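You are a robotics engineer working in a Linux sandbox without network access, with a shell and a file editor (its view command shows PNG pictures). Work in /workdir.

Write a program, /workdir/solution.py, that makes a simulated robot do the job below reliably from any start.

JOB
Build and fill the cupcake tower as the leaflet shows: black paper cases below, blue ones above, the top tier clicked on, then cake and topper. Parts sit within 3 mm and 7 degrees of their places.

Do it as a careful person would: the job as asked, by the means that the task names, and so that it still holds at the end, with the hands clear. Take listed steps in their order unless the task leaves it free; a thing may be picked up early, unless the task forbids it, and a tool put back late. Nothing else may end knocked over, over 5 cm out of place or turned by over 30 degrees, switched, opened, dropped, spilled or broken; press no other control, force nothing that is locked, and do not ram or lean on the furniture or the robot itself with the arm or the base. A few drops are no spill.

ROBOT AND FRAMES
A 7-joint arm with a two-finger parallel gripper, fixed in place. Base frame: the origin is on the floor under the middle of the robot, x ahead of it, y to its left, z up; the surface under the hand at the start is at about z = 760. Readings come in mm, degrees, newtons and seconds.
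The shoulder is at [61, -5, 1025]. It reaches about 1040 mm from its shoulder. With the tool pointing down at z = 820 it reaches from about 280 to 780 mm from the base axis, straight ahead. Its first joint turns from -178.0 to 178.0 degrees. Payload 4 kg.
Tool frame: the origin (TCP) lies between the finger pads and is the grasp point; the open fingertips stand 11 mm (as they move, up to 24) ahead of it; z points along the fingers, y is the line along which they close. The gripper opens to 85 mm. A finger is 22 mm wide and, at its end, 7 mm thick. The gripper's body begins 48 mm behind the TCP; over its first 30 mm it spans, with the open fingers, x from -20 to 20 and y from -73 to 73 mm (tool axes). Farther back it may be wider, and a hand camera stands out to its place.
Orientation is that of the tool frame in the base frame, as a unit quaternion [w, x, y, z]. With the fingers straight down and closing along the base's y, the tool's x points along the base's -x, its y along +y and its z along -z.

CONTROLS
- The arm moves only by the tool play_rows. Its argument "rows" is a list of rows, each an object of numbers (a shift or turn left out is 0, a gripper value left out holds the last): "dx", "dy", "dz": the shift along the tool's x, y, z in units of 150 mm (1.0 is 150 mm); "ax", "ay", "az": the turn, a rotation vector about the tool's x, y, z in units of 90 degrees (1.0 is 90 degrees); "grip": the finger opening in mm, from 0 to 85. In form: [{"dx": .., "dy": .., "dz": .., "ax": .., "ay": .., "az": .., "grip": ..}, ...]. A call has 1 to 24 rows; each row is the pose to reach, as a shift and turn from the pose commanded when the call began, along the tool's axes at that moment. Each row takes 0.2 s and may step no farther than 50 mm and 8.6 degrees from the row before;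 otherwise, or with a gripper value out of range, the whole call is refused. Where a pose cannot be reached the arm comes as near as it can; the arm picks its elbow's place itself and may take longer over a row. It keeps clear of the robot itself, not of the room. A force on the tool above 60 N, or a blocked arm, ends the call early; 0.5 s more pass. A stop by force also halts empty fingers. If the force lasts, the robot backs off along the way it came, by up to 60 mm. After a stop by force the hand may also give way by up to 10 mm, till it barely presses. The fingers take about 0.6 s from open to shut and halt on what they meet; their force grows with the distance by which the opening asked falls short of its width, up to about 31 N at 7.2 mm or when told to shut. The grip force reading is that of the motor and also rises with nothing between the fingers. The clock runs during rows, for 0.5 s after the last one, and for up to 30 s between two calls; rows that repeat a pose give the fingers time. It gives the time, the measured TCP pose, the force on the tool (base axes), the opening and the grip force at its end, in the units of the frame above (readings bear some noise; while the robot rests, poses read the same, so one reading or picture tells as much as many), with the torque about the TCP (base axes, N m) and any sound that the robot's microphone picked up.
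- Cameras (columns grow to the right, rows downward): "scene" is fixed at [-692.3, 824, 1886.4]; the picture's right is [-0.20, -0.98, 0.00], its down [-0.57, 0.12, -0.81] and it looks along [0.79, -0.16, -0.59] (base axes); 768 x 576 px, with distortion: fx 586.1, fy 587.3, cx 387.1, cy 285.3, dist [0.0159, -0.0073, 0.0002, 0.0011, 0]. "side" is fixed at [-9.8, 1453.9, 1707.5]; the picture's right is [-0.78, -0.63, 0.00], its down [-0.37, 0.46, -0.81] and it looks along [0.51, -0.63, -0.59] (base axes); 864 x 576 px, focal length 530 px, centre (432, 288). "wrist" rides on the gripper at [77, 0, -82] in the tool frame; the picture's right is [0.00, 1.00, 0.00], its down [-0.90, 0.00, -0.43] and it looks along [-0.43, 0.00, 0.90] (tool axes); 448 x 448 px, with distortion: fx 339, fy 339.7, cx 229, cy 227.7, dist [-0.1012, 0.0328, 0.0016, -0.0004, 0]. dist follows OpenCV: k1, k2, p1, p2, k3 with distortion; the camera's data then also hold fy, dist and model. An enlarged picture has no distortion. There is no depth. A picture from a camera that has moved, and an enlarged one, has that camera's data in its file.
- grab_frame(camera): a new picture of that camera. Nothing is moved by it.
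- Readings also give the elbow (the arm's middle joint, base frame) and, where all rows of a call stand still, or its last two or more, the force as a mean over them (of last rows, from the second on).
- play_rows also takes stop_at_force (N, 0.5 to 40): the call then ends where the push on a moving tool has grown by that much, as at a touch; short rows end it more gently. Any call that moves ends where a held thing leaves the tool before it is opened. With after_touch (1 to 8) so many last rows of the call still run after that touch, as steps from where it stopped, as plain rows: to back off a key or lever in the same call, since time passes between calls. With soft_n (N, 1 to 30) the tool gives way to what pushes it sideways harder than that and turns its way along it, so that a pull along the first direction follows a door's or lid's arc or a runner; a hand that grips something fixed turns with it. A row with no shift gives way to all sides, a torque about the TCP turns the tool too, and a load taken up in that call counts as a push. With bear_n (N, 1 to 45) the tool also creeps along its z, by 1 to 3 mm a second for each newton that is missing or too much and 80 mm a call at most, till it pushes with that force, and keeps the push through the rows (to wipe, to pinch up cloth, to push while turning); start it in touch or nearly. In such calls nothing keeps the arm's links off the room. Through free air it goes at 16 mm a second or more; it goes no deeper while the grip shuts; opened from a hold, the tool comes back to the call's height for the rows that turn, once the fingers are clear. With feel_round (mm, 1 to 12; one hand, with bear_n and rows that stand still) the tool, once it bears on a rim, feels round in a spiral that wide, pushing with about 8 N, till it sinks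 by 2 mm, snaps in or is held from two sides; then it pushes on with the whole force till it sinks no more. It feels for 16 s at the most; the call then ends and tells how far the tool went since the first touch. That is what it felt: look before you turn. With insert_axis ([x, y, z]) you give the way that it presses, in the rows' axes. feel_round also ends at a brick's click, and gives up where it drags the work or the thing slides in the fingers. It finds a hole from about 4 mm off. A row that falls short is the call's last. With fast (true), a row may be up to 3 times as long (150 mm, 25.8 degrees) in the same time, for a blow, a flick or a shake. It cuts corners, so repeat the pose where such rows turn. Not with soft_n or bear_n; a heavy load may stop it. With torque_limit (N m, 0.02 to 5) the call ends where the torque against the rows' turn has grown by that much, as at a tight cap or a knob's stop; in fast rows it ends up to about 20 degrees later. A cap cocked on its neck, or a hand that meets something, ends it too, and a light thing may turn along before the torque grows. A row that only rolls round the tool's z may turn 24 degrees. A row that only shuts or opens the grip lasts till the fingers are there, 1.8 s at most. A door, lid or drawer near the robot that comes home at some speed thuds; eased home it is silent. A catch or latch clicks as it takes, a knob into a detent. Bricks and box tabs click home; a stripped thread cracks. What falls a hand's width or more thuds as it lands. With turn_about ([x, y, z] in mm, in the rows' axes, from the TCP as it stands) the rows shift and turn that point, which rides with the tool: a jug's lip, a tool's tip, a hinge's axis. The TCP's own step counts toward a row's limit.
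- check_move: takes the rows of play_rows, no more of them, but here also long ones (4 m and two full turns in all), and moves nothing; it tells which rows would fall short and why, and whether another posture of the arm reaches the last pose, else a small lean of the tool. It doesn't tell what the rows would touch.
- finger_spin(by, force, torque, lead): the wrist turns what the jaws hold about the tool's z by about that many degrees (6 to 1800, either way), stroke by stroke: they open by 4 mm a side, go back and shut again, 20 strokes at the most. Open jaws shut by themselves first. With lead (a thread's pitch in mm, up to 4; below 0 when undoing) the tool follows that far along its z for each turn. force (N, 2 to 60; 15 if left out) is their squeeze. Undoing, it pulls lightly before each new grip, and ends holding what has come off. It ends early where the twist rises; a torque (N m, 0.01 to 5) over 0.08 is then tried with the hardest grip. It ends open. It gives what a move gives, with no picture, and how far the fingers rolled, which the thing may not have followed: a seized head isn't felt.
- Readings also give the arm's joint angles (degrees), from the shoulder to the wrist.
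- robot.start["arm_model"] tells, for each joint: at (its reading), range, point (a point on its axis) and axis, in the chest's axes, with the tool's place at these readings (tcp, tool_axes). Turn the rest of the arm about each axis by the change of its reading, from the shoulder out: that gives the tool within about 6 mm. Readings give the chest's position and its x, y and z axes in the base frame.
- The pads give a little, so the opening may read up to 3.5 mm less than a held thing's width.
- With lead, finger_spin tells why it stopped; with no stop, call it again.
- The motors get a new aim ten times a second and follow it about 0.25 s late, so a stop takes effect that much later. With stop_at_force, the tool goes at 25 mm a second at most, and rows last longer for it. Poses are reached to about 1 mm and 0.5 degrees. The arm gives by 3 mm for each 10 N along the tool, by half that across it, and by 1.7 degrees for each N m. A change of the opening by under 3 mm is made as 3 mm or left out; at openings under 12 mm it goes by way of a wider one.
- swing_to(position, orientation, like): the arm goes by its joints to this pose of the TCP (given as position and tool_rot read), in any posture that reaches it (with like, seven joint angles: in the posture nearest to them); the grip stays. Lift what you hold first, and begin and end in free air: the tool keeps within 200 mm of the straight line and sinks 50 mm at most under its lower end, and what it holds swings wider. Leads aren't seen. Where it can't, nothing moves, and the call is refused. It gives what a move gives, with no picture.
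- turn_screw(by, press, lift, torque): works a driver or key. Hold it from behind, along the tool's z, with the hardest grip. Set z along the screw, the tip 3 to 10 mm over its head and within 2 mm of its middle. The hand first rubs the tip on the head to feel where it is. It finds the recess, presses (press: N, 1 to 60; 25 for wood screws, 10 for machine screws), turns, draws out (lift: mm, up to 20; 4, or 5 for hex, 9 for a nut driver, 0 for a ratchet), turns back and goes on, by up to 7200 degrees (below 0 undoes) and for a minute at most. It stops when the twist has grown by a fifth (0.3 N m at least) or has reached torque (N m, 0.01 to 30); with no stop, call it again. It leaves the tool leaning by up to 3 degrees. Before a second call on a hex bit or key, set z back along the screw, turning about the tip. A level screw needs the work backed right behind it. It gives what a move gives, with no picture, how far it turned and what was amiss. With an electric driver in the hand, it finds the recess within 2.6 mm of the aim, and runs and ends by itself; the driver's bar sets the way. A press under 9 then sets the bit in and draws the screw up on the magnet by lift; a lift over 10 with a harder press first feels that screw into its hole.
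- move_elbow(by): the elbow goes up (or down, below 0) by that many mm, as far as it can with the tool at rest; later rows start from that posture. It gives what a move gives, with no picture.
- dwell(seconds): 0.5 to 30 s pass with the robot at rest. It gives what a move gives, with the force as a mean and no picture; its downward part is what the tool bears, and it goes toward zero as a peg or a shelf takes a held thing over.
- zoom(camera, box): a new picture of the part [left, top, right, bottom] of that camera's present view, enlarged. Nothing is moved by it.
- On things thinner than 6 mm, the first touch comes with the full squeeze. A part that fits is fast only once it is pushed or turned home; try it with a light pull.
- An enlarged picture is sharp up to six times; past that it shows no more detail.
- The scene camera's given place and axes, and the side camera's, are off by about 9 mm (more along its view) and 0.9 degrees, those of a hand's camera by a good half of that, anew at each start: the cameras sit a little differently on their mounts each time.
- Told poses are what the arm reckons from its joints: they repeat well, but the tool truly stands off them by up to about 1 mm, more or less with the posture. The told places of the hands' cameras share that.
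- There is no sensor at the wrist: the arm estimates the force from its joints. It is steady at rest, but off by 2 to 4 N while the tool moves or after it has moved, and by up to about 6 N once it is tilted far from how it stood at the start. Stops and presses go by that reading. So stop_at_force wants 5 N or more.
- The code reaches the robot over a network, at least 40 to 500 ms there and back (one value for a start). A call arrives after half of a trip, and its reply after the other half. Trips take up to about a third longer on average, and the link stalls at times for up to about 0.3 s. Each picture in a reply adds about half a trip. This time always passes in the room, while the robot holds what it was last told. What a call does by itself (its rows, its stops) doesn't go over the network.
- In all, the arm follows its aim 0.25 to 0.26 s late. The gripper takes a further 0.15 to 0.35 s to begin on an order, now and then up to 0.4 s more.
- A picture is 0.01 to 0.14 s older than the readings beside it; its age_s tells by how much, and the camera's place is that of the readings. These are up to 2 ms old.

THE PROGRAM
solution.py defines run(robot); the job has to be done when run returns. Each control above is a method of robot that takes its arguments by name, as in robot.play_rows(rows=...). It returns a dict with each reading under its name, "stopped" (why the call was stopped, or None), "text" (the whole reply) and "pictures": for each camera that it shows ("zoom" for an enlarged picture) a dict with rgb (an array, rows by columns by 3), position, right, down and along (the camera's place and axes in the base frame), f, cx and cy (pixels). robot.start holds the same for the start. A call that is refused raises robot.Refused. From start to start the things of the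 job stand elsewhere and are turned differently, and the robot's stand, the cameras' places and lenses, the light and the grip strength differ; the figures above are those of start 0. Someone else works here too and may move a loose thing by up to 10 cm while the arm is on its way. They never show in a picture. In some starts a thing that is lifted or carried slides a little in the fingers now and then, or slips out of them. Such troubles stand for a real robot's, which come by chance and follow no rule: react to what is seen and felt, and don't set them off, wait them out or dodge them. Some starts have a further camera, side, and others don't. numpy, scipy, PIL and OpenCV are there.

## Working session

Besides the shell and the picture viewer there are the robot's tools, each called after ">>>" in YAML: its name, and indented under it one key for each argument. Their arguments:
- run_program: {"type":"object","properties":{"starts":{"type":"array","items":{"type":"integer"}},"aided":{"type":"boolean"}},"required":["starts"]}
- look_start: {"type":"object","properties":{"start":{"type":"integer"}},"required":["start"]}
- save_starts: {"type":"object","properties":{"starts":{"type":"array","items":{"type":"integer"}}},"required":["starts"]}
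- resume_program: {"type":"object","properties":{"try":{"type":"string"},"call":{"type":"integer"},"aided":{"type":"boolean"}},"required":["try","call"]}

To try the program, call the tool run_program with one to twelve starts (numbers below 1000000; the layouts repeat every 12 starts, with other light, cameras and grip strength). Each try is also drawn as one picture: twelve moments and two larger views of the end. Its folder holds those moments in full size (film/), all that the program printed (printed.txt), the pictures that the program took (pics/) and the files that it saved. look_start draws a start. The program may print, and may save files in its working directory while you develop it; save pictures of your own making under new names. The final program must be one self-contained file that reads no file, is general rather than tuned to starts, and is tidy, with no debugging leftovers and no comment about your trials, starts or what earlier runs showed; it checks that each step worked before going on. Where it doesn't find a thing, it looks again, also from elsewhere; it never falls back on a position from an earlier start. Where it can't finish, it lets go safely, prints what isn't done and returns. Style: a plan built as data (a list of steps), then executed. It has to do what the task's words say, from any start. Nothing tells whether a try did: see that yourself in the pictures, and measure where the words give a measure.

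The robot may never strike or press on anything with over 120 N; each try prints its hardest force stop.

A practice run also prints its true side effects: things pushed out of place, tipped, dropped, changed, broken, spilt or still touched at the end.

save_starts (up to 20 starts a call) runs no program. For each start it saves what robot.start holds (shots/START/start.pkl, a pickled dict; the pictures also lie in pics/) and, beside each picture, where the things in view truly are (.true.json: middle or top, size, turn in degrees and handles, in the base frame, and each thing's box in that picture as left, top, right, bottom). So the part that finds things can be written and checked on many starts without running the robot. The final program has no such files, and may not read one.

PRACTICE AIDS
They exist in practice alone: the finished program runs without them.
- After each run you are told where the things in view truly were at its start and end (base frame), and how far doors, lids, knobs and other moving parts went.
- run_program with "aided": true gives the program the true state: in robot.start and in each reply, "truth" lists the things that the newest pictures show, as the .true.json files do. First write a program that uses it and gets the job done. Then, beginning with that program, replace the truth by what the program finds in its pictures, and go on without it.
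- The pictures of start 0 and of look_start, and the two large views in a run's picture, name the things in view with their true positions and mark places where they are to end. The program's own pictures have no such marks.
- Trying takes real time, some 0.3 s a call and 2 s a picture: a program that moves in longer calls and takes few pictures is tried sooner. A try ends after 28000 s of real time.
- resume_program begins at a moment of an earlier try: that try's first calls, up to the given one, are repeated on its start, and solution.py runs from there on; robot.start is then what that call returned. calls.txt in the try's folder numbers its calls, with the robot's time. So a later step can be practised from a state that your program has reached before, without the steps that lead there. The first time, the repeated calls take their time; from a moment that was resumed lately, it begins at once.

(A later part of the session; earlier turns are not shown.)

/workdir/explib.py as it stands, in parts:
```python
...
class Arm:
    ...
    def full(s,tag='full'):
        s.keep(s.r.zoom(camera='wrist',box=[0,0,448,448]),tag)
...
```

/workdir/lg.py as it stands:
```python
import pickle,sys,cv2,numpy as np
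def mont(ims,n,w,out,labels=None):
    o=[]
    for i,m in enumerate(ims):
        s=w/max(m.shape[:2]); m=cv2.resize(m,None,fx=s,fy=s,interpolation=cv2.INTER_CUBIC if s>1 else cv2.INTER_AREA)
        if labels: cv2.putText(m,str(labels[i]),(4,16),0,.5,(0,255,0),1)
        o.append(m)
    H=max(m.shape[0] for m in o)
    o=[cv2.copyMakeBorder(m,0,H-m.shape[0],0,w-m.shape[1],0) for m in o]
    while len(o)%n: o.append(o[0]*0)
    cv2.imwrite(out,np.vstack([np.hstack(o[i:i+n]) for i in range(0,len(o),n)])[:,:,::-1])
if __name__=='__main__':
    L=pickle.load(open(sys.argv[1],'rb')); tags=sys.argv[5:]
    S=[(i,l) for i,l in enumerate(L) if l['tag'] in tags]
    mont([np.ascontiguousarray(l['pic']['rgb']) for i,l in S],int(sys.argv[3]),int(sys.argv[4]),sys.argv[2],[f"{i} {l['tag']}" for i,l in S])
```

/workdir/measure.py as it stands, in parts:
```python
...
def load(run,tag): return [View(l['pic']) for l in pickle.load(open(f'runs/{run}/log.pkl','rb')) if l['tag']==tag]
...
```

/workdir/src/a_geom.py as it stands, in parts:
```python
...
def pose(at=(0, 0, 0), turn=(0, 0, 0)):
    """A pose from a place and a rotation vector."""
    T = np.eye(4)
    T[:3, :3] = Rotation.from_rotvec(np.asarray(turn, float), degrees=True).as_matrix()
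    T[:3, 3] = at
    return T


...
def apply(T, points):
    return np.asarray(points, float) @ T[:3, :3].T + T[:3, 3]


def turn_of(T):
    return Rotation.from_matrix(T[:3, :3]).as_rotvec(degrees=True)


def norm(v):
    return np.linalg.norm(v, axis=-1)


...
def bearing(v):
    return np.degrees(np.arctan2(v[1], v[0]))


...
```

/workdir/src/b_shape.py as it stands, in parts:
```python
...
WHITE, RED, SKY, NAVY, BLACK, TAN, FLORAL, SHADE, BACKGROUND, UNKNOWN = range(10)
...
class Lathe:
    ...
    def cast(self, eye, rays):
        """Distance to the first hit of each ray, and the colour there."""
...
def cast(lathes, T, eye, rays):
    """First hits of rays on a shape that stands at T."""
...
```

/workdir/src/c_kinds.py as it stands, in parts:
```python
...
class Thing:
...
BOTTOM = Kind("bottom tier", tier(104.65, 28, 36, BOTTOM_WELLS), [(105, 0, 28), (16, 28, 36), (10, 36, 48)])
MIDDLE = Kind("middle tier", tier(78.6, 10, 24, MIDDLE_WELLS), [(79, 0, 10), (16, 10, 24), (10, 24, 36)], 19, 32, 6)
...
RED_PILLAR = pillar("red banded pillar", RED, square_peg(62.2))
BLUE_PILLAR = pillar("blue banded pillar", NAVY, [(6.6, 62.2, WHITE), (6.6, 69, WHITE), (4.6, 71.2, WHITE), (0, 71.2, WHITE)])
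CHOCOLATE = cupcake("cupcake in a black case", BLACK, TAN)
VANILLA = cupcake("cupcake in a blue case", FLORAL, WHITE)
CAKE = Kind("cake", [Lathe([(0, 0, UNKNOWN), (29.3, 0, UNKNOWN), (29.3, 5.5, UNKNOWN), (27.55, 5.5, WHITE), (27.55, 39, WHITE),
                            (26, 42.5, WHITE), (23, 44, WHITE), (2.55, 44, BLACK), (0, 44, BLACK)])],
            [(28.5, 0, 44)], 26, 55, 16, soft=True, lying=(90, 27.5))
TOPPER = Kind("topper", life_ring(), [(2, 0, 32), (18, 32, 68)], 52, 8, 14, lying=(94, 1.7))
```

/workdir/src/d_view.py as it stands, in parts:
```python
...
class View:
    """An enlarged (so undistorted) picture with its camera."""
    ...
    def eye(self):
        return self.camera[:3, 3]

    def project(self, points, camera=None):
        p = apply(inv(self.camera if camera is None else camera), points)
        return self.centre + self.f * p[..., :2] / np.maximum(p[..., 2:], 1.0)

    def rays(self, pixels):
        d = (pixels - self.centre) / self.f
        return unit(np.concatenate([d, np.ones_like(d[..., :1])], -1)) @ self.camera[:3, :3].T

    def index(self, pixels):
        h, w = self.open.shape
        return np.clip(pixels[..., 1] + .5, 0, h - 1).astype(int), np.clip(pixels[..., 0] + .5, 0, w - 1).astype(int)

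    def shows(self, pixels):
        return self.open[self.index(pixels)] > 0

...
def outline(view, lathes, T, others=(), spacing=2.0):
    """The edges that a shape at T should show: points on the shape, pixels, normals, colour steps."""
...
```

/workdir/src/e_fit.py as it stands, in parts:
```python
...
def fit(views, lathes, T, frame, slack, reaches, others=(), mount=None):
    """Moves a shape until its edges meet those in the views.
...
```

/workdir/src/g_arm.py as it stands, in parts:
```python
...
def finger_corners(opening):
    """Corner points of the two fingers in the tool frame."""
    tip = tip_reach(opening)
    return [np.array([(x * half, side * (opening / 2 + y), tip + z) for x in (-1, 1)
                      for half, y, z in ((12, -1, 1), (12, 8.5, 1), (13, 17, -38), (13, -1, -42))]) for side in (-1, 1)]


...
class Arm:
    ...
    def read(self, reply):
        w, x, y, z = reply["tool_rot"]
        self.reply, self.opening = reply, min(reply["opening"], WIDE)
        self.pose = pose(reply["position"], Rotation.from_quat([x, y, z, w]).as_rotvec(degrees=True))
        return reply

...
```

>>> run_program:
  starts: [12,13,14,15,16,17,18,19,20,21,22,23]
  aided: true

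```text
start 12: the program ran to its end; ended at 38 s after 29 calls; force stops 0; side effects: none; picture: runs/006_start12/film.png
truly, at the start (base frame, mm): bottom tier middle [424.0, 473.0, 784.0], turned -43.0 degrees; mini chocolate cupcake middle [163.0, 811.0, 793.0], turned -79.0 degrees; mini chocolate cupcake middle [272.0, 705.0, 793.0], turned -42.0 degrees; mini chocolate cupcake middle [119.0, 661.0, 793.0], turned -17.0 degrees; mini chocolate cupcake middle [297.0, 603.0, 793.0], turned 36.0 degrees; mini chocolate cupcake middle [26.0, 704.0, 793.0], turned 47.0 degrees; mini chocolate cupcake middle [166.0, 596.0, 793.0], turned -34.0 degrees; mini vanilla cupcake middle [217.0, 758.0, 793.0], turned -67.0 degrees; mini vanilla cupcake middle [110.0, 756.0, 793.0], turned -30.0 degrees; mini vanilla cupcake middle [219.0, 650.0, 793.0], turned -63.0 degrees; mini vanilla cupcake middle [196.0, 523.0, 793.0], turned 65.0 degrees; red banded pillar middle [537.0, 206.0, 806.0], turned 37.0 degrees; blue banded pillar middle [409.0, 278.0, 795.0], turned 32.0 degrees; middle tier middle [605.0, 307.0, 787.0], turned -46.0 degrees; little iced cake middle [583.0, 139.0, 791.0], turned 9.0 degrees; life ring topper middle [654.0, 94.0, 804.0], turned -46.0 degrees
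truly, at the end (base frame, mm): bottom tier middle [424.0, 473.0, 784.0], turned -43.0 degrees; mini chocolate cupcake middle [163.0, 811.0, 793.0], turned -79.0 degrees; mini chocolate cupcake middle [272.0, 705.0, 793.0], turned -42.0 degrees; mini chocolate cupcake middle [119.0, 661.0, 793.0], turned -17.0 degrees; mini chocolate cupcake middle [297.0, 603.0, 793.0], turned 36.0 degrees; mini chocolate cupcake middle [26.0, 704.0, 793.0], turned 47.0 degrees; mini chocolate cupcake middle [166.0, 596.0, 793.0], turned -34.0 degrees; mini vanilla cupcake middle [217.0, 758.0, 793.0], turned -67.0 degrees; mini vanilla cupcake middle [110.0, 756.0, 793.0], turned -30.0 degrees; mini vanilla cupcake middle [219.0, 650.0, 793.0], turned -63.0 degrees; mini vanilla cupcake middle [196.0, 523.0, 793.0], turned 65.0 degrees; red banded pillar middle [537.0, 206.0, 806.0], turned 37.0 degrees; blue banded pillar middle [409.0, 278.0, 795.0], turned 32.0 degrees; middle tier middle [605.0, 307.0, 787.0], turned -46.0 degrees; little iced cake middle [583.0, 139.0, 791.0], turned 9.0 degrees; life ring topper middle [654.0, 94.0, 804.0], turned -46.0 degrees

start 13: the program ran to its end; ended at 35 s after 29 calls; force stops 0; side effects: none; picture: runs/006_start13/film.png
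truly, at the start (base frame, mm): bottom tier middle [438.0, 496.0, 784.0], turned -46.0 degrees; mini chocolate cupcake middle [314.0, 622.0, 793.0], turned -50.0 degrees; mini chocolate cupcake middle [271.0, 695.0, 793.0], turned -48.0 degrees; mini chocolate cupcake middle [164.0, 703.0, 793.0], turned -81.0 degrees; mini chocolate cupcake middle [262.0, 588.0, 793.0], turned -44.0 degrees; mini chocolate cupcake middle [52.0, 690.0, 793.0], turned 85.0 degrees; mini chocolate cupcake middle [113.0, 616.0, 793.0], turned 156.0 degrees; mini vanilla cupcake middle [222.0, 753.0, 793.0], turned -73.0 degrees; mini vanilla cupcake middle [136.0, 819.0, 793.0], turned -89.0 degrees; mini vanilla cupcake middle [213.0, 645.0, 793.0], turned -69.0 degrees; mini vanilla cupcake middle [208.0, 501.0, 793.0], turned 170.0 degrees; red banded pillar middle [456.0, 244.0, 806.0], turned 88.0 degrees; blue banded pillar middle [525.0, 205.0, 804.0], turned -43.0 degrees; middle tier middle [595.0, 310.0, 787.0], turned -43.0 degrees; little iced cake middle [570.0, 129.0, 791.0], turned 106.0 degrees; life ring topper middle [655.0, 100.0, 804.0], turned -43.0 degrees
truly, at the end (base frame, mm): bottom tier middle [438.0, 496.0, 784.0], turned -46.0 degrees; mini chocolate cupcake middle [314.0, 622.0, 793.0], turned -50.0 degrees; mini chocolate cupcake middle [271.0, 695.0, 793.0], turned -48.0 degrees; mini chocolate cupcake middle [164.0, 703.0, 793.0], turned -81.0 degrees; mini chocolate cupcake middle [262.0, 588.0, 793.0], turned -44.0 degrees; mini chocolate cupcake middle [52.0, 690.0, 793.0], turned 85.0 degrees; mini chocolate cupcake middle [113.0, 616.0, 793.0], turned 156.0 degrees; mini vanilla cupcake middle [222.0, 753.0, 793.0], turned -73.0 degrees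; mini vanilla cupcake middle [136.0, 819.0, 793.0], turned -89.0 degrees; mini vanilla cupcake middle [213.0, 645.0, 793.0], turned -69.0 degrees; mini vanilla cupcake middle [208.0, 501.0, 793.0], turned 170.0 degrees; red banded pillar middle [456.0, 244.0, 806.0], turned 88.0 degrees; blue banded pillar middle [525.0, 205.0, 804.0], turned -43.0 degrees; middle tier middle [595.0, 310.0, 787.0], turned -43.0 degrees; little iced cake middle [570.0, 129.0, 791.0], turned 106.0 degrees; life ring topper middle [655.0, 100.0, 804.0], turned -43.0 degrees

start 14: the program ran to its end; ended at 37 s after 29 calls; force stops 0; side effects: none; picture: runs/006_start14/film.png
truly, at the start (base frame, mm): bottom tier middle [492.0, 411.0, 784.0], turned -43.0 degrees; mini chocolate cupcake middle [177.0, 581.0, 793.0], turned -140.0 degrees; mini chocolate cupcake middle [329.0, 623.0, 793.0], turned 144.0 degrees; mini chocolate cupcake middle [227.0, 642.0, 793.0], turned -76.0 degrees; mini chocolate cupcake middle [369.0, 539.0, 793.0], turned 13.0 degrees; mini chocolate cupcake middle [75.0, 629.0, 793.0], turned 81.0 degrees; mini chocolate cupcake middle [227.0, 535.0, 793.0], turned -35.0 degrees; mini vanilla cupcake middle [281.0, 696.0, 793.0], turned -68.0 degrees; mini vanilla cupcake middle [146.0, 788.0, 781.0], turned 88.0 degrees; mini vanilla cupcake middle [123.0, 701.0, 793.0], turned -157.0 degrees; mini vanilla cupcake middle [323.0, 470.0, 793.0], turned -29.0 degrees; red banded pillar middle [541.0, 192.0, 806.0], turned 51.0 degrees; blue banded pillar middle [605.0, 123.0, 804.0], turned -48.0 degrees; middle tier middle [685.0, 220.0, 787.0], turned -48.0 degrees; little iced cake middle [695.0, 78.0, 791.0], turned -48.0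 degrees; life ring topper middle [724.0, 5.0, 804.0], turned -48.0 degrees
truly, at the end (base frame, mm): bottom tier middle [492.0, 411.0, 784.0], turned -43.0 degrees; mini chocolate cupcake middle [177.0, 581.0, 793.0], turned -140.0 degrees; mini chocolate cupcake middle [329.0, 623.0, 793.0], turned 144.0 degrees; mini chocolate cupcake middle [227.0, 642.0, 793.0], turned -76.0 degrees; mini chocolate cupcake middle [369.0, 539.0, 793.0], turned 13.0 degrees; mini chocolate cupcake middle [75.0, 629.0, 793.0], turned 81.0 degrees; mini chocolate cupcake middle [227.0, 535.0, 793.0], turned -35.0 degrees; mini vanilla cupcake middle [281.0, 696.0, 793.0], turned -68.0 degrees; mini vanilla cupcake middle [146.0, 788.0, 781.0], turned 88.0 degrees; mini vanilla cupcake middle [123.0, 701.0, 793.0], turned -157.0 degrees; mini vanilla cupcake middle [323.0, 470.0, 793.0], turned -29.0 degrees; red banded pillar middle [541.0, 192.0, 806.0], turned 51.0 degrees; blue banded pillar middle [605.0, 123.0, 804.0], turned -48.0 degrees; middle tier middle [685.0, 220.0, 787.0], turned -48.0 degrees; little iced cake middle [695.0, 78.0, 791.0], turned -48.0 degrees; life ring topper middle [724.0, 5.0, 804.0], turned -48.0 degrees

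start 15: the program ran to its end; ended at 47 s after 29 calls; force stops 0; side effects: none; picture: runs/006_start15/film.png
truly, at the start (base frame, mm): bottom tier middle [366.0, 477.0, 784.0], turned -44.0 degrees; mini chocolate cupcake middle [100.0, 807.0, 793.0], turned -84.0 degrees; mini chocolate cupcake middle [199.0, 692.0, 793.0], turned -47.0 degrees; mini chocolate cupcake middle [28.0, 654.0, 793.0], turned 17.0 degrees; mini chocolate cupcake middle [190.0, 584.0, 793.0], turned -43.0 degrees; mini chocolate cupcake middle [-53.0, 787.0, 781.0], turned -138.0 degrees; mini chocolate cupcake middle [83.0, 593.0, 793.0], turned -39.0 degrees; mini vanilla cupcake middle [149.0, 749.0, 793.0], turned -72.0 degrees; mini vanilla cupcake middle [70.0, 726.0, 793.0], turned -153.0 degrees; mini vanilla cupcake middle [141.0, 642.0, 793.0], turned -68.0 degrees; mini vanilla cupcake middle [157.0, 508.0, 793.0], turned -52.0 degrees; red banded pillar middle [406.0, 250.0, 806.0], turned 46.0 degrees; blue banded pillar middle [448.0, 221.0, 804.0], turned -45.0 degrees; middle tier middle [521.0, 323.0, 787.0], turned -45.0 degrees; little iced cake middle [475.0, 132.0, 788.0], turned 95.0 degrees; life ring topper middle [573.0, 111.0, 804.0], turned -45.0 degrees
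truly, at the end (base frame, mm): bottom tier middle [366.0, 477.0, 784.0], turned -44.0 degrees; mini chocolate cupcake middle [100.0, 807.0, 793.0], turned -84.0 degrees; mini chocolate cupcake middle [199.0, 692.0, 793.0], turned -47.0 degrees; mini chocolate cupcake middle [28.0, 654.0, 793.0], turned 17.0 degrees; mini chocolate cupcake middle [190.0, 584.0, 793.0], turned -43.0 degrees; mini chocolate cupcake middle [-53.0, 787.0, 781.0], turned -138.0 degrees; mini chocolate cupcake middle [83.0, 593.0, 793.0], turned -39.0 degrees; mini vanilla cupcake middle [149.0, 749.0, 793.0], turned -72.0 degrees; mini vanilla cupcake middle [70.0, 726.0, 793.0], turned -153.0 degrees; mini vanilla cupcake middle [141.0, 642.0, 793.0], turned -68.0 degrees; mini vanilla cupcake middle [157.0, 508.0, 793.0], turned -52.0 degrees; red banded pillar middle [406.0, 250.0, 806.0], turned 46.0 degrees; blue banded pillar middle [448.0, 221.0, 804.0], turned -45.0 degrees; middle tier middle [521.0, 323.0, 787.0], turned -45.0 degrees; little iced cake middle [475.0, 132.0, 788.0], turned 95.0 degrees; life ring topper middle [573.0, 111.0, 804.0], turned -45.0 degrees

start 16: the program ran to its end; ended at 37 s after 29 calls; force stops 0; side effects: none; picture: runs/006_start16/film.png
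truly, at the start (base frame, mm): bottom tier middle [463.0, 449.0, 784.0], turned -46.0 degrees; mini chocolate cupcake middle [180.0, 664.0, 793.0], turned -127.0 degrees; mini chocolate cupcake middle [296.0, 666.0, 793.0], turned -44.0 degrees; mini chocolate cupcake middle [196.0, 526.0, 793.0], turned -66.0 degrees; mini chocolate cupcake middle [341.0, 593.0, 793.0], turned 49.0 degrees; mini chocolate cupcake middle [39.0, 670.0, 793.0], turned -10.0 degrees; mini chocolate cupcake middle [127.0, 620.0, 793.0], turned -139.0 degrees; mini vanilla cupcake middle [243.0, 721.0, 793.0], turned -69.0 degrees; mini vanilla cupcake middle [136.0, 723.0, 793.0], turned -32.0 degrees; mini vanilla cupcake middle [272.0, 563.0, 793.0], turned -15.0 degrees; mini vanilla cupcake middle [280.0, 438.0, 781.0], turned 38.0 degrees; red banded pillar middle [486.0, 231.0, 806.0], turned -179.0 degrees; blue banded pillar middle [542.0, 194.0, 804.0], turned -36.0 degrees; middle tier middle [631.0, 269.0, 787.0], turned -43.0 degrees; little iced cake middle [608.0, 87.0, 791.0], turned -23.0 degrees; life ring topper middle [691.0, 59.0, 804.0], turned -43.0 degrees
truly, at the end (base frame, mm): bottom tier middle [463.0, 449.0, 784.0], turned -46.0 degrees; mini chocolate cupcake middle [180.0, 664.0, 793.0], turned -127.0 degrees; mini chocolate cupcake middle [296.0, 666.0, 793.0], turned -44.0 degrees; mini chocolate cupcake middle [196.0, 526.0, 793.0], turned -66.0 degrees; mini chocolate cupcake middle [341.0, 593.0, 793.0], turned 49.0 degrees; mini chocolate cupcake middle [39.0, 670.0, 793.0], turned -10.0 degrees; mini chocolate cupcake middle [127.0, 620.0, 793.0], turned -139.0 degrees; mini vanilla cupcake middle [243.0, 721.0, 793.0], turned -69.0 degrees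; mini vanilla cupcake middle [136.0, 723.0, 793.0], turned -32.0 degrees; mini vanilla cupcake middle [272.0, 563.0, 793.0], turned -15.0 degrees; mini vanilla cupcake middle [280.0, 438.0, 781.0], turned 38.0 degrees; red banded pillar middle [486.0, 231.0, 806.0], turned -179.0 degrees; blue banded pillar middle [542.0, 194.0, 804.0], turned -36.0 degrees; middle tier middle [631.0, 269.0, 787.0], turned -43.0 degrees; little iced cake middle [608.0, 87.0, 791.0], turned -23.0 degrees; life ring topper middle [691.0, 59.0, 804.0], turned -43.0 degrees

start 17: the program ran to its end; ended at 38 s after 29 calls; force stops 0; side effects: none; picture: runs/006_start17/film.png
truly, at the start (base frame, mm): bottom tier middle [388.0, 460.0, 784.0], turned -51.0 degrees; mini chocolate cupcake middle [-22.0, 694.0, 793.0], turned -89.0 degrees; mini chocolate cupcake middle [205.0, 669.0, 793.0], turned -44.0 degrees; mini chocolate cupcake middle [79.0, 642.0, 793.0], turned 56.0 degrees; mini chocolate cupcake middle [199.0, 551.0, 793.0], turned -178.0 degrees; mini chocolate cupcake middle [46.0, 729.0, 793.0], turned -61.0 degrees; mini chocolate cupcake middle [95.0, 564.0, 793.0], turned -36.0 degrees; mini vanilla cupcake middle [152.0, 724.0, 793.0], turned -69.0 degrees; mini vanilla cupcake middle [21.0, 599.0, 793.0], turned 67.0 degrees; mini vanilla cupcake middle [150.0, 616.0, 793.0], turned -65.0 degrees; mini vanilla cupcake middle [142.0, 498.0, 793.0], turned 70.0 degrees; red banded pillar middle [493.0, 157.0, 806.0], turned 129.0 degrees; blue banded pillar middle [627.0, 172.0, 804.0], turned -100.0 degrees; middle tier middle [553.0, 279.0, 787.0], turned -45.0 degrees; little iced cake middle [412.0, 227.0, 791.0], turned 49.0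 degrees; life ring topper middle [605.0, 67.0, 804.0], turned -45.0 degrees
truly, at the end (base frame, mm): bottom tier middle [388.0, 460.0, 784.0], turned -51.0 degrees; mini chocolate cupcake middle [-22.0, 694.0, 793.0], turned -89.0 degrees; mini chocolate cupcake middle [205.0, 669.0, 793.0], turned -44.0 degrees; mini chocolate cupcake middle [79.0, 642.0, 793.0], turned 56.0 degrees; mini chocolate cupcake middle [199.0, 551.0, 793.0], turned -178.0 degrees; mini chocolate cupcake middle [46.0, 729.0, 793.0], turned -61.0 degrees; mini chocolate cupcake middle [95.0, 564.0, 793.0], turned -36.0 degrees; mini vanilla cupcake middle [152.0, 724.0, 793.0], turned -69.0 degrees; mini vanilla cupcake middle [21.0, 599.0, 793.0], turned 67.0 degrees; mini vanilla cupcake middle [150.0, 616.0, 793.0], turned -65.0 degrees; mini vanilla cupcake middle [142.0, 498.0, 793.0], turned 70.0 degrees; red banded pillar middle [493.0, 157.0, 806.0], turned 129.0 degrees; blue banded pillar middle [627.0, 172.0, 804.0], turned -100.0 degrees; middle tier middle [553.0, 279.0, 787.0], turned -45.0 degrees; little iced cake middle [412.0, 227.0, 791.0], turned 49.0 degrees; life ring topper middle [605.0, 67.0, 804.0], turned -45.0 degrees

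start 18: the program ran to its end; ended at 48 s after 29 calls; force stops 0; side effects: none; picture: runs/006_start18/film.png
truly, at the start (base frame, mm): bottom tier middle [347.0, 477.0, 784.0], turned -122.0 degrees; mini chocolate cupcake middle [80.0, 810.0, 793.0], turned -77.0 degrees; mini chocolate cupcake middle [192.0, 707.0, 793.0], turned -40.0 degrees; mini chocolate cupcake middle [85.0, 702.0, 793.0], turned -73.0 degrees; mini chocolate cupcake middle [215.0, 618.0, 793.0], turned 131.0 degrees; mini chocolate cupcake middle [-14.0, 675.0, 793.0], turned -11.0 degrees; mini chocolate cupcake middle [64.0, 567.0, 793.0], turned 70.0 degrees; mini vanilla cupcake middle [136.0, 758.0, 793.0], turned -65.0 degrees; mini vanilla cupcake middle [0.0, 780.0, 793.0], turned -161.0 degrees; mini vanilla cupcake middle [117.0, 624.0, 793.0], turned 32.0 degrees; mini vanilla cupcake middle [158.0, 544.0, 793.0], turned 53.0 degrees; red banded pillar middle [395.0, 253.0, 806.0], turned -46.0 degrees; blue banded pillar middle [430.0, 200.0, 804.0], turned 106.0 degrees; middle tier middle [516.0, 307.0, 787.0], turned -46.0 degrees; little iced cake middle [487.0, 161.0, 791.0], turned -136.0 degrees; life ring topper middle [563.0, 94.0, 804.0], turned -46.0 degrees
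truly, at the end (base frame, mm): bottom tier middle [347.0, 477.0, 784.0], turned -122.0 degrees; mini chocolate cupcake middle [80.0, 810.0, 793.0], turned -77.0 degrees; mini chocolate cupcake middle [192.0, 707.0, 793.0], turned -40.0 degrees; mini chocolate cupcake middle [85.0, 702.0, 793.0], turned -73.0 degrees; mini chocolate cupcake middle [215.0, 618.0, 793.0], turned 131.0 degrees; mini chocolate cupcake middle [-14.0, 675.0, 793.0], turned -11.0 degrees; mini chocolate cupcake middle [64.0, 567.0, 793.0], turned 70.0 degrees; mini vanilla cupcake middle [136.0, 758.0, 793.0], turned -65.0 degrees; mini vanilla cupcake middle [0.0, 780.0, 793.0], turned -161.0 degrees; mini vanilla cupcake middle [117.0, 624.0, 793.0], turned 32.0 degrees; mini vanilla cupcake middle [158.0, 544.0, 793.0], turned 53.0 degrees; red banded pillar middle [395.0, 253.0, 806.0], turned -46.0 degrees; blue banded pillar middle [430.0, 200.0, 804.0], turned 106.0 degrees; middle tier middle [516.0, 307.0, 787.0], turned -46.0 degrees; little iced cake middle [487.0, 161.0, 791.0], turned -136.0 degrees; life ring topper middle [563.0, 94.0, 804.0], turned -46.0 degrees

start 19: the program ran to its end; ended at 46 s after 29 calls; force stops 0; side effects: none; picture: runs/006_start19/film.png
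truly, at the start (base frame, mm): bottom tier middle [525.0, 10.0, 784.0], turned -92.0 degrees; mini chocolate cupcake middle [591.0, 419.0, 793.0], turned -125.0 degrees; mini chocolate cupcake middle [591.0, 267.0, 793.0], turned -88.0 degrees; mini chocolate cupcake middle [407.0, 459.0, 793.0], turned 169.0 degrees; mini chocolate cupcake middle [538.0, 193.0, 793.0], turned 91.0 degrees; mini chocolate cupcake middle [408.0, 373.0, 793.0], turned 5.0 degrees; mini chocolate cupcake middle [429.0, 282.0, 793.0], turned 1.0 degrees; mini vanilla cupcake middle [505.0, 367.0, 793.0], turned 173.0 degrees; mini vanilla cupcake middle [513.0, 440.0, 793.0], turned 118.0 degrees; mini vanilla cupcake middle [515.0, 267.0, 793.0], turned -109.0 degrees; mini vanilla cupcake middle [434.0, 164.0, 793.0], turned 10.0 degrees; red banded pillar middle [426.0, -185.0, 806.0], turned 127.0 degrees; blue banded pillar middle [413.0, -256.0, 804.0], turned 60.0 degrees; middle tier middle [537.0, -225.0, 787.0], turned -93.0 degrees; little iced cake middle [445.0, -333.0, 791.0], turned -93.0 degrees; life ring topper middle [415.0, -405.0, 804.0], turned -93.0 degrees
truly, at the end (base frame, mm): bottom tier middle [525.0, 10.0, 784.0], turned -92.0 degrees; mini chocolate cupcake middle [591.0, 419.0, 793.0], turned -125.0 degrees; mini chocolate cupcake middle [591.0, 267.0, 793.0], turned -88.0 degrees; mini chocolate cupcake middle [407.0, 459.0, 793.0], turned 169.0 degrees; mini chocolate cupcake middle [538.0, 193.0, 793.0], turned 91.0 degrees; mini chocolate cupcake middle [408.0, 373.0, 793.0], turned 5.0 degrees; mini chocolate cupcake middle [429.0, 282.0, 793.0], turned 1.0 degrees; mini vanilla cupcake middle [505.0, 367.0, 793.0], turned 173.0 degrees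; mini vanilla cupcake middle [513.0, 440.0, 793.0], turned 118.0 degrees; mini vanilla cupcake middle [515.0, 267.0, 793.0], turned -109.0 degrees; mini vanilla cupcake middle [434.0, 164.0, 793.0], turned 10.0 degrees; red banded pillar middle [426.0, -185.0, 806.0], turned 127.0 degrees; blue banded pillar middle [413.0, -256.0, 804.0], turned 60.0 degrees; middle tier middle [537.0, -225.0, 787.0], turned -93.0 degrees; little iced cake middle [445.0, -333.0, 791.0], turned -93.0 degrees; life ring topper middle [415.0, -405.0, 804.0], turned -93.0 degrees

start 20: the program ran to its end; ended at 35 s after 29 calls; force stops 0; side effects: none; picture: runs/006_start20/film.png
truly, at the start (base frame, mm): bottom tier middle [444.0, 476.0, 784.0], turned -47.0 degrees; mini chocolate cupcake middle [192.0, 785.0, 793.0], turned -80.0 degrees; mini chocolate cupcake middle [300.0, 678.0, 793.0], turned -43.0 degrees; mini chocolate cupcake middle [184.0, 667.0, 793.0], turned -110.0 degrees; mini chocolate cupcake middle [298.0, 557.0, 793.0], turned 45.0 degrees; mini chocolate cupcake middle [65.0, 687.0, 793.0], turned 47.0 degrees; mini chocolate cupcake middle [140.0, 564.0, 793.0], turned -72.0 degrees; mini vanilla cupcake middle [246.0, 731.0, 793.0], turned -68.0 degrees; mini vanilla cupcake middle [138.0, 731.0, 793.0], turned -31.0 degrees; mini vanilla cupcake middle [246.0, 624.0, 793.0], turned -64.0 degrees; mini vanilla cupcake middle [246.0, 516.0, 793.0], turned -27.0 degrees; red banded pillar middle [566.0, 144.0, 806.0], turned -87.0 degrees; blue banded pillar middle [757.0, 61.0, 776.0], turned -134.0 degrees; middle tier middle [599.0, 295.0, 787.0], turned -45.0 degrees; little iced cake middle [648.0, 155.0, 791.0], turned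 134.0 degrees; life ring topper middle [650.0, 83.0, 804.0], turned -45.0 degrees
truly, at the end (base frame, mm): bottom tier middle [444.0, 476.0, 784.0], turned -47.0 degrees; mini chocolate cupcake middle [192.0, 785.0, 793.0], turned -80.0 degrees; mini chocolate cupcake middle [300.0, 678.0, 793.0], turned -43.0 degrees; mini chocolate cupcake middle [184.0, 667.0, 793.0], turned -110.0 degrees; mini chocolate cupcake middle [298.0, 557.0, 793.0], turned 45.0 degrees; mini chocolate cupcake middle [65.0, 687.0, 793.0], turned 47.0 degrees; mini chocolate cupcake middle [140.0, 564.0, 793.0], turned -72.0 degrees; mini vanilla cupcake middle [246.0, 731.0, 793.0], turned -68.0 degrees; mini vanilla cupcake middle [138.0, 731.0, 793.0], turned -31.0 degrees; mini vanilla cupcake middle [246.0, 624.0, 793.0], turned -64.0 degrees; mini vanilla cupcake middle [246.0, 516.0, 793.0], turned -27.0 degrees; red banded pillar middle [566.0, 144.0, 806.0], turned -87.0 degrees; blue banded pillar middle [757.0, 61.0, 776.0], turned -134.0 degrees; middle tier middle [599.0, 295.0, 787.0], turned -45.0 degrees; little iced cake middle [648.0, 155.0, 791.0], turned 134.0 degrees; life ring topper middle [650.0, 83.0, 804.0], turned -45.0 degrees

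start 21: the program ran to its end; ended at 43 s after 29 calls; force stops 0; side effects: none; picture: runs/006_start21/film.png
truly, at the start (base frame, mm): bottom tier middle [446.0, 415.0, 784.0], turned -45.0 degrees; mini chocolate cupcake middle [122.0, 746.0, 793.0], turned -79.0 degrees; mini chocolate cupcake middle [232.0, 641.0, 793.0], turned -42.0 degrees; mini chocolate cupcake middle [80.0, 581.0, 793.0], turned -17.0 degrees; mini chocolate cupcake middle [301.0, 548.0, 793.0], turned 37.0 degrees; mini chocolate cupcake middle [17.0, 636.0, 793.0], turned -71.0 degrees; mini chocolate cupcake middle [127.0, 531.0, 793.0], turned -34.0 degrees; mini vanilla cupcake middle [126.0, 638.0, 793.0], turned -171.0 degrees; mini vanilla cupcake middle [42.0, 703.0, 793.0], turned -129.0 degrees; mini vanilla cupcake middle [179.0, 586.0, 793.0], turned -63.0 degrees; mini vanilla cupcake middle [228.0, 406.0, 781.0], turned -175.0 degrees; red banded pillar middle [460.0, 162.0, 806.0], turned 102.0 degrees; blue banded pillar middle [533.0, 130.0, 804.0], turned -42.0 degrees; middle tier middle [601.0, 235.0, 787.0], turned -42.0 degrees; little iced cake middle [595.0, 64.0, 791.0], turned 172.0 degrees; life ring topper middle [663.0, 26.0, 804.0], turned -42.0 degrees
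truly, at the end (base frame, mm): bottom tier middle [446.0, 415.0, 784.0], turned -45.0 degrees; mini chocolate cupcake middle [122.0, 746.0, 793.0], turned -79.0 degrees; mini chocolate cupcake middle [232.0, 641.0, 793.0], turned -42.0 degrees; mini chocolate cupcake middle [80.0, 581.0, 793.0], turned -17.0 degrees; mini chocolate cupcake middle [301.0, 548.0, 793.0], turned 37.0 degrees; mini chocolate cupcake middle [17.0, 636.0, 793.0], turned -71.0 degrees; mini chocolate cupcake middle [127.0, 531.0, 793.0], turned -34.0 degrees; mini vanilla cupcake middle [126.0, 638.0, 793.0], turned -171.0 degrees; mini vanilla cupcake middle [42.0, 703.0, 793.0], turned -129.0 degrees; mini vanilla cupcake middle [179.0, 586.0, 793.0], turned -63.0 degrees; mini vanilla cupcake middle [228.0, 406.0, 781.0], turned -175.0 degrees; red banded pillar middle [460.0, 162.0, 806.0], turned 102.0 degrees; blue banded pillar middle [533.0, 130.0, 804.0], turned -42.0 degrees; middle tier middle [601.0, 235.0, 787.0], turned -42.0 degrees; little iced cake middle [595.0, 64.0, 791.0], turned 172.0 degrees; life ring topper middle [663.0, 26.0, 804.0], turned -42.0 degrees

start 22: the program ran to its end; ended at 42 s after 29 calls; force stops 0; side effects: none; picture: runs/006_start22/film.png
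truly, at the start (base frame, mm): bottom tier middle [507.0, 418.0, 784.0], turned -49.0 degrees; mini chocolate cupcake middle [178.0, 728.0, 793.0], turned 6.0 degrees; mini chocolate cupcake middle [326.0, 634.0, 793.0], turned -40.0 degrees; mini chocolate cupcake middle [218.0, 628.0, 793.0], turned -73.0 degrees; mini chocolate cupcake middle [362.0, 518.0, 793.0], turned -106.0 degrees; mini chocolate cupcake middle [152.0, 585.0, 793.0], turned -166.0 degrees; mini chocolate cupcake middle [210.0, 505.0, 793.0], turned 73.0 degrees; mini vanilla cupcake middle [269.0, 684.0, 793.0], turned -65.0 degrees; mini vanilla cupcake middle [36.0, 664.0, 781.0], turned 55.0 degrees; mini vanilla cupcake middle [275.0, 577.0, 793.0], turned -61.0 degrees; mini vanilla cupcake middle [297.0, 456.0, 793.0], turned -72.0 degrees; red banded pillar middle [543.0, 197.0, 806.0], turned -45.0 degrees; blue banded pillar middle [593.0, 115.0, 804.0], turned 135.0 degrees; middle tier middle [662.0, 253.0, 787.0], turned -45.0 degrees; little iced cake middle [655.0, 78.0, 791.0], turned -147.0 degrees; life ring topper middle [714.0, 41.0, 804.0], turned -45.0 degrees
truly, at the end (base frame, mm): bottom tier middle [507.0, 418.0, 784.0], turned -49.0 degrees; mini chocolate cupcake middle [178.0, 728.0, 793.0], turned 6.0 degrees; mini chocolate cupcake middle [326.0, 634.0, 793.0], turned -40.0 degrees; mini chocolate cupcake middle [218.0, 628.0, 793.0], turned -73.0 degrees; mini chocolate cupcake middle [362.0, 518.0, 793.0], turned -106.0 degrees; mini chocolate cupcake middle [152.0, 585.0, 793.0], turned -166.0 degrees; mini chocolate cupcake middle [210.0, 505.0, 793.0], turned 73.0 degrees; mini vanilla cupcake middle [269.0, 684.0, 793.0], turned -65.0 degrees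; mini vanilla cupcake middle [36.0, 664.0, 781.0], turned 55.0 degrees; mini vanilla cupcake middle [275.0, 577.0, 793.0], turned -61.0 degrees; mini vanilla cupcake middle [297.0, 456.0, 793.0], turned -72.0 degrees; red banded pillar middle [543.0, 197.0, 806.0], turned -45.0 degrees; blue banded pillar middle [593.0, 115.0, 804.0], turned 135.0 degrees; middle tier middle [662.0, 253.0, 787.0], turned -45.0 degrees; little iced cake middle [655.0, 78.0, 791.0], turned -147.0 degrees; life ring topper middle [714.0, 41.0, 804.0], turned -45.0 degrees

start 23: the program ran to its end; ended at 46 s after 29 calls; force stops 0; side effects: none; picture: runs/006_start23/film.png
truly, at the start (base frame, mm): bottom tier middle [492.0, 429.0, 784.0], turned -43.0 degrees; mini chocolate cupcake middle [227.0, 750.0, 793.0], turned -80.0 degrees; mini chocolate cupcake middle [335.0, 642.0, 793.0], turned -43.0 degrees; mini chocolate cupcake middle [227.0, 642.0, 793.0], turned -76.0 degrees; mini chocolate cupcake middle [165.0, 565.0, 793.0], turned 39.0 degrees; mini chocolate cupcake middle [100.0, 603.0, 793.0], turned 114.0 degrees; mini chocolate cupcake middle [224.0, 479.0, 793.0], turned 30.0 degrees; mini vanilla cupcake middle [298.0, 448.0, 793.0], turned -50.0 degrees; mini vanilla cupcake middle [174.0, 696.0, 793.0], turned -31.0 degrees; mini vanilla cupcake middle [281.0, 588.0, 793.0], turned -64.0 degrees; mini vanilla cupcake middle [336.0, 519.0, 793.0], turned 171.0 degrees; red banded pillar middle [461.0, 260.0, 776.0], turned -132.0 degrees; blue banded pillar middle [577.0, 120.0, 804.0], turned 175.0 degrees; middle tier middle [652.0, 255.0, 787.0], turned -43.0 degrees; little iced cake middle [676.0, 114.0, 791.0], turned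 -43.0 degrees; life ring topper middle [712.0, 45.0, 804.0], turned -43.0 degrees
truly, at the end (base frame, mm): bottom tier middle [492.0, 429.0, 784.0], turned -43.0 degrees; mini chocolate cupcake middle [227.0, 750.0, 793.0], turned -80.0 degrees; mini chocolate cupcake middle [335.0, 642.0, 793.0], turned -43.0 degrees; mini chocolate cupcake middle [227.0, 642.0, 793.0], turned -76.0 degrees; mini chocolate cupcake middle [165.0, 565.0, 793.0], turned 39.0 degrees; mini chocolate cupcake middle [100.0, 603.0, 793.0], turned 114.0 degrees; mini chocolate cupcake middle [224.0, 479.0, 793.0], turned 30.0 degrees; mini vanilla cupcake middle [298.0, 448.0, 793.0], turned -50.0 degrees; mini vanilla cupcake middle [174.0, 696.0, 793.0], turned -31.0 degrees; mini vanilla cupcake middle [281.0, 588.0, 793.0], turned -64.0 degrees; mini vanilla cupcake middle [336.0, 519.0, 793.0], turned 171.0 degrees; red banded pillar middle [461.0, 260.0, 776.0], turned -132.0 degrees; blue banded pillar middle [577.0, 120.0, 804.0], turned 175.0 degrees; middle tier middle [652.0, 255.0, 787.0], turned -43.0 degrees; little iced cake middle [676.0, 114.0, 791.0], turned -43.0 degrees; life ring topper middle [712.0, 45.0, 804.0], turned -43.0 degrees
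```

```bash
cd /workdir
python3 lg.py runs/006_start16/log.pkl v/a.png 5 320 cal survey; cut -c1-150 runs/006_start16/log.txt | grep -v pic | head -20
```

```text
  #1 play 12   3.0 [375.6, 484.0, 1067.2] j [62, 39, 12, 47, -8, 95, 105] F [-0.6, -1.0, 1.0] o 85.1 0.0  
  #3 play 6   5.1 [369.4, 532.3, 987.6] j [74, 50, 20, 42, 0, 92, 78] F [1.1, -0.1, 0.8] o 85.1 0.2  
  #5 play 13   8.4 [462.4, 436.7, 1013.2] j [51, 31, 20, 75, -29, 66, 63] F [-1.0, 0.0, 0.5] o 85.1 0.1  
  #7 play 9   10.9 [441.6, 424.7, 1010.3] j [73, 23, 36, 94, -23, 44, 19] F [1.1, -1.1, 1.4] o 85.1 0.1  
  #9 play 9   13.3 [489.4, 452.2, 1012.8] j [70, 44, 47, 57, -26, 80, -24] F [-0.4, -0.8, 0.5] o 85.1 0.1  
  #11 play 11   16.2 [542.8, 378.4, 996.8] j [48, 51, 47, 45, -44, 99, -60] F [-0.4, 0.6, 1.0] o 85.1 0.1  
  #13 play 4   17.8 [545.6, 302.7, 1070.6] j [52, 43, 53, 49, -33, 100, -57] F [-0.7, -1.0, 0.0] o 85.1 0.1  
  #15 play 7   19.9 [399.1, 439.6, 1070.1] j [75, 40, 54, 54, -32, 98, -76] F [-0.5, -1.8, 0.6] o 85.1 0.1  
  #17 play 7   22.1 [252.6, 575.0, 1070.7] j [86, 48, 52, 36, -38, 105, -100] F [-1.5, -0.5, 0.3] o 85.1 0.1  
  #19 play 5   23.7 [122.2, 626.9, 1070.2] j [93, 53, 49, 24, -40, 110, -118] F [-1.4, -0.3, -0.1] o 85.1 0.1  
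  #21 play 22   28.8 [267.5, 547.6, 1070.8] j [81, 42, 32, 44, -21, 99, 35] F [-1.5, -0.4, 0.5] o 85.1 0.0  
  #22 play 7   31.0 [311.1, 521.5, 1068.9] j [74, 40, 24, 46, -15, 96, 81] F [-1.5, -0.3, 0.0] o 85.1 0.1  
  #24 play 7   33.1 [458.6, 385.1, 1069.6] j [56, 36, 26, 54, -15, 93, 102] F [-1.7, -0.6, 0.0] o 85.1 0.0  
  #26 play 7   35.1 [604.2, 249.8, 1069.5] j [33, 44, 25, 39, -18, 100, 120] F [-0.6, -1.1, -0.3] o 85.1 0.1  
  #28 play 5   36.8 [678.4, 122.4, 1069.8] j [15, 51, 23, 23, -19, 107, 131] F [-1.3, 0.0, 1.2] o 85.1 0.1  
```

View /workdir/v/a.png

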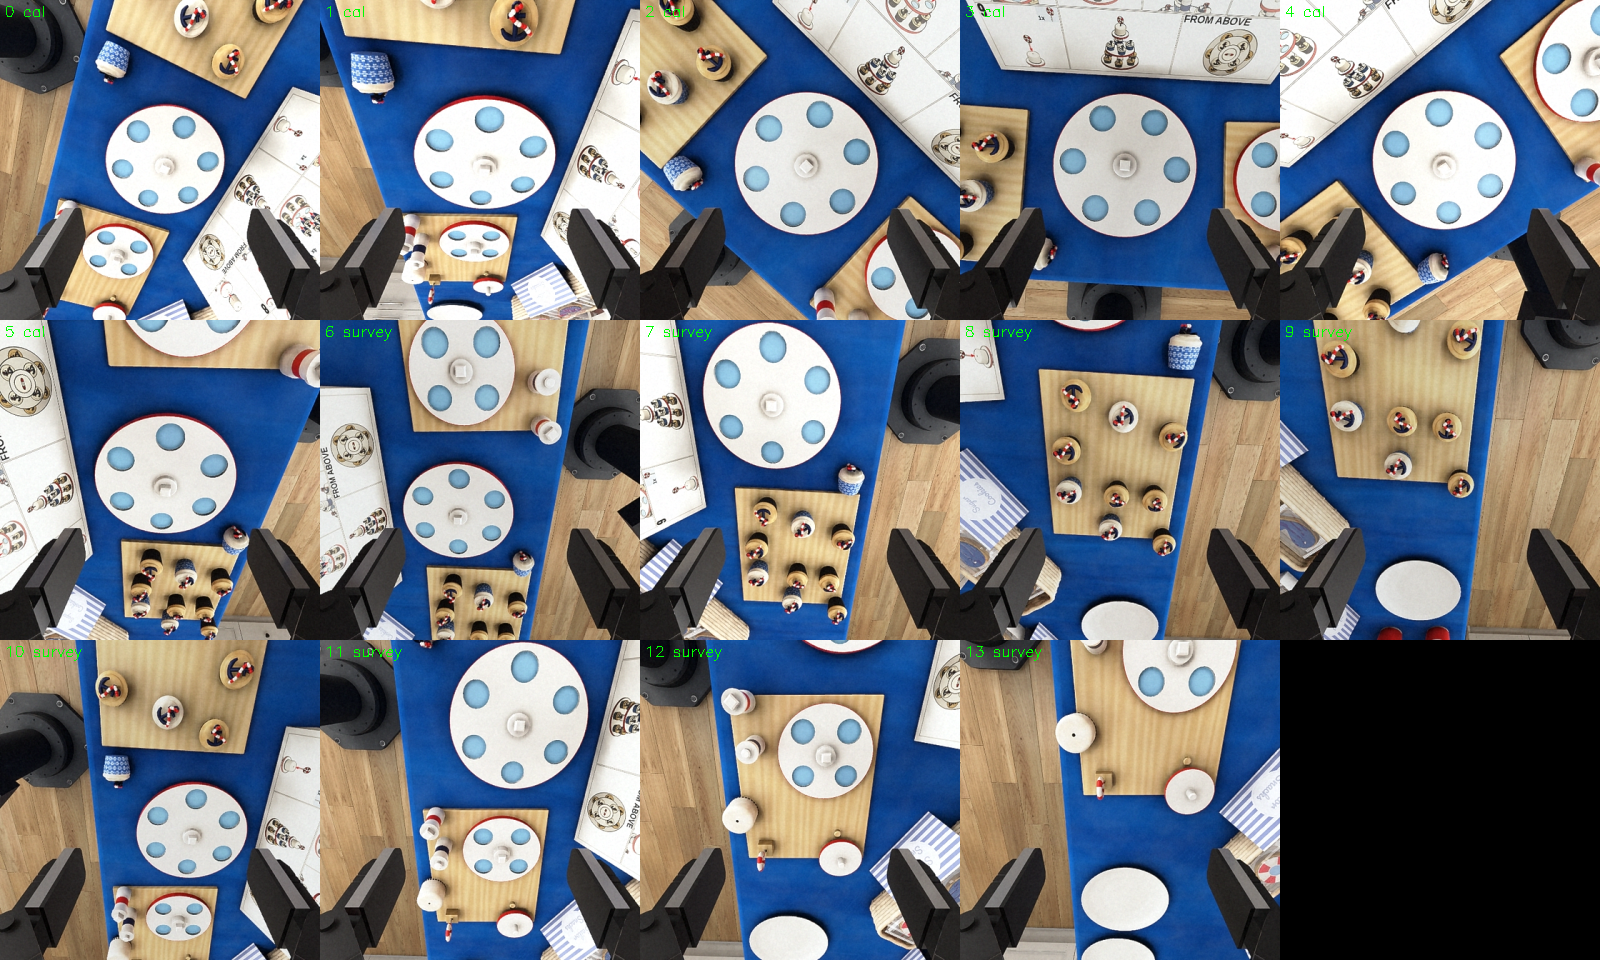

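```bash
cd /workdir; cat > off.py <<'EOF'
import glob,os
exec(''.join(open(f).read() for f in sorted(glob.glob('/workdir/src/*.py'))))
import pickle,sys,time
from lg import mont
NAMES={'bottom tier':BOTTOM,'middle tier':MIDDLE,'mini chocolate cupcake':CHOCOLATE,'mini vanilla cupcake':VANILLA,'red banded pillar':RED_PILLAR,'blue banded pillar':BLUE_PILLAR,'little iced cake':CAKE,'life ring topper':TOPPER}
def tool_of(l):
    w,x,y,z=l['state']['tool_rot']; return pose(l['state']['position'],Rotation.from_quat([x,y,z,w]).as_rotvec(degrees=True))
def view_of(l,mount=np.eye(4)):
    return View(l['pic'],mount,[apply(tool_of(l),c) for c in finger_corners(l['state']['opening'])])
def truth_of(L):
    T={}
    for l in L:
        for t in l['truth'] or []: T[(t['name'],tuple(np.round(np.array(t['centre'])/20)))]=t
    return list(T.values())
def draw(view,things,m=None):
    m=view.rgb.copy() if m is None else m
    for t in things:
        for p in outline(view,t.kind.lathes,t.pose,spacing=2)[1]: m[int(p[1]+.5),int(p[0]+.5)]=(0,255,0)
    return m
EOF
cat > o1.py <<'EOF'
from off import *
S={}
for st in range(12,24):
    L=pickle.load(open(f'runs/006_start{st}/log.pkl','rb')); V=[view_of(l) for l in L]; TT=truth_of(L)
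    b=[t for t in TT if t['name']=='bottom tier'][0]
    T=pose([*b['centre'][:2],760],Z*b['yaw']); t0=time.time()
    T,met,mount=fit(V[:6],BOTTOM.lathes,T,T,[10,10,10,0,0,5],(14,8,4,2,1.2),mount=np.eye(4))
    print(st,(T[:3,3]-[*b['centre'][:2],760]).round(1),round(bearing(T[:3,0])-b['yaw'],1),'met %.2f'%met,mount[:3,3].round(1),turn_of(mount).round(2),'%.1fs'%(time.time()-t0))
    for v in V: v.camera=v.told@mount
    th=[Thing(BOTTOM,T)]
    for t in TT:
        if t['name']!='bottom tier' and t['tilt']<2: th.append(Thing(NAMES[t['name']],pose([*t['centre'][:2],t['foot_top_z'][0]],Z*t['yaw'])))
    S[st]=(mount,[(k.kind.name,k.pose) for k in th])
    px=np.stack(np.meshgrid(np.arange(4,444,4.),np.arange(4,444,4.)),-1).reshape(-1,2)
    D=[]
    for v in V[6:]:
        dep=np.full(len(px),np.inf); col=np.full(len(px),BACKGROUND)
        for k in th:
            w=norm(px-v.project(k.middle))<v.f*k.kind.size/norm(k.middle-v.eye)*1.3
            if w.any():
                d,c=cast(k.kind.lathes,k.pose,v.eye,v.rays(px[w])); i=np.where(w)[0][d<dep[w]]; col[i]=c[d<dep[w]]; dep[i]=d[d<dep[w]]
        ok=v.shows(px); blur=cv2.GaussianBlur(v.rgb,(0,0),1.0)
        D.append(np.c_[blur[v.index(px)],col][ok])
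    S[st]+=(np.vstack(D),)
pickle.dump(S,open('cal006.pkl','wb'))
im=np.zeros((700,1400,3),np.uint8)+30
C={WHITE:(255,255,255),RED:(255,0,0),SKY:(0,255,255),NAVY:(255,0,255),BLACK:(0,160,0),TAN:(255,200,0),FLORAL:(60,90,255),BACKGROUND:(90,90,90)}
for c in (BACKGROUND,WHITE,SKY,TAN,FLORAL,BLACK,RED,NAVY):
    for st in S:
        D=S[st][2]; w=np.median(D[D[:,3]==WHITE,:3],0)
        if c==WHITE: print(st,w)
        d=D[D[:,3]==c,:3]; d=d[np.random.permutation(len(d))[:(4000 if c==BACKGROUND else 250)]]/(w/w.max())+12
        a=(d[:,0]-d[:,2])/d.max(1); b=(d[:,1]-(d[:,0]+d[:,2])/2)/d.max(1); i=d.max(1)
        for x,y,z in zip(a,b,i):
            cv2.circle(im,(int(350+x*340),int(350-y*700)),1,C[c],-1); cv2.circle(im,(int(1050+x*340),int(690-z*2.3)),1,C[c],-1)
cv2.imwrite('v/a.png',im[:,:,::-1])
EOF
python3 o1.py
```

```text
12 [ 0.2 -0.5 -0.2] 0.6 met 0.80 [-3.2  3.3 -0.6] [-0.05 -0.1   0.42] 1.3s
13 [-0.1 -1.4 -0.4] 0.3 met 0.85 [ -0.1   4.5 -12.5] [ 0.33 -0.34 -0.27] 1.6s
14 [-0.6  0.7 -0.1] -0.1 met 0.82 [-1.   2.8  5.8] [ 0.16  0.06 -0.04] 1.2s
15 [-0.4 -1.4 -0.5] -0.1 met 0.82 [-1.3  5.3 -8.9] [ 0.61 -0.04  0.11] 1.2s
16 [0.6 0.2 0.4] -0.9 met 0.84 [-1.  -0.5  0.7] [ 0.27 -0.15  0.19] 1.2s
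17 [-0.5  0.9 -0.2] 0.5 met 0.83 [ 2.4  0.2 -2.4] [-0.44 -0.07 -0.31] 1.3s
18 [ 0.2 -1.   0.3] 0.4 met 0.78 [ 0.5  4.3 -1.3] [-0.04  0.31 -0.2 ] 1.2s
19 [1.  0.1 0.5] -0.0 met 0.82 [-1.7  2.5 -1. ] [-0.69  0.36  0.21] 1.0s
20 [ 0.7 -0.2 -0.2] -0.5 met 0.81 [ 1.8  0.8 -2.5] [ 0.03 -0.04  0.22] 1.2s
21 [ 0.6 -0.2  0.3] -0.2 met 0.83 [-3.1 -1.1 -1.3] [ 0.05  0.06 -0.06] 1.1s
22 [0.6 0.9 0.1] 0.4 met 0.87 [ 1.3 -0.1  7.2] [ 0.34 -0.34  0.56] 1.3s
23 [-0.2 -0.3  0.1] 0.3 met 0.82 [ 6.2 -4.6  8.8] [0.15 0.38 0.29] 1.2s
12 [227. 212. 201.]
13 [223. 214. 191.]
14 [230. 218. 203.]
15 [245. 225. 208.]
16 [235. 232. 226.]
17 [211. 199. 192.]
18 [213. 207. 186.]
19 [231. 224. 209.]
20 [233. 228. 218.]
21 [205. 192. 172.]
22 [242. 242. 242.]
23 [224. 213. 197.]
```

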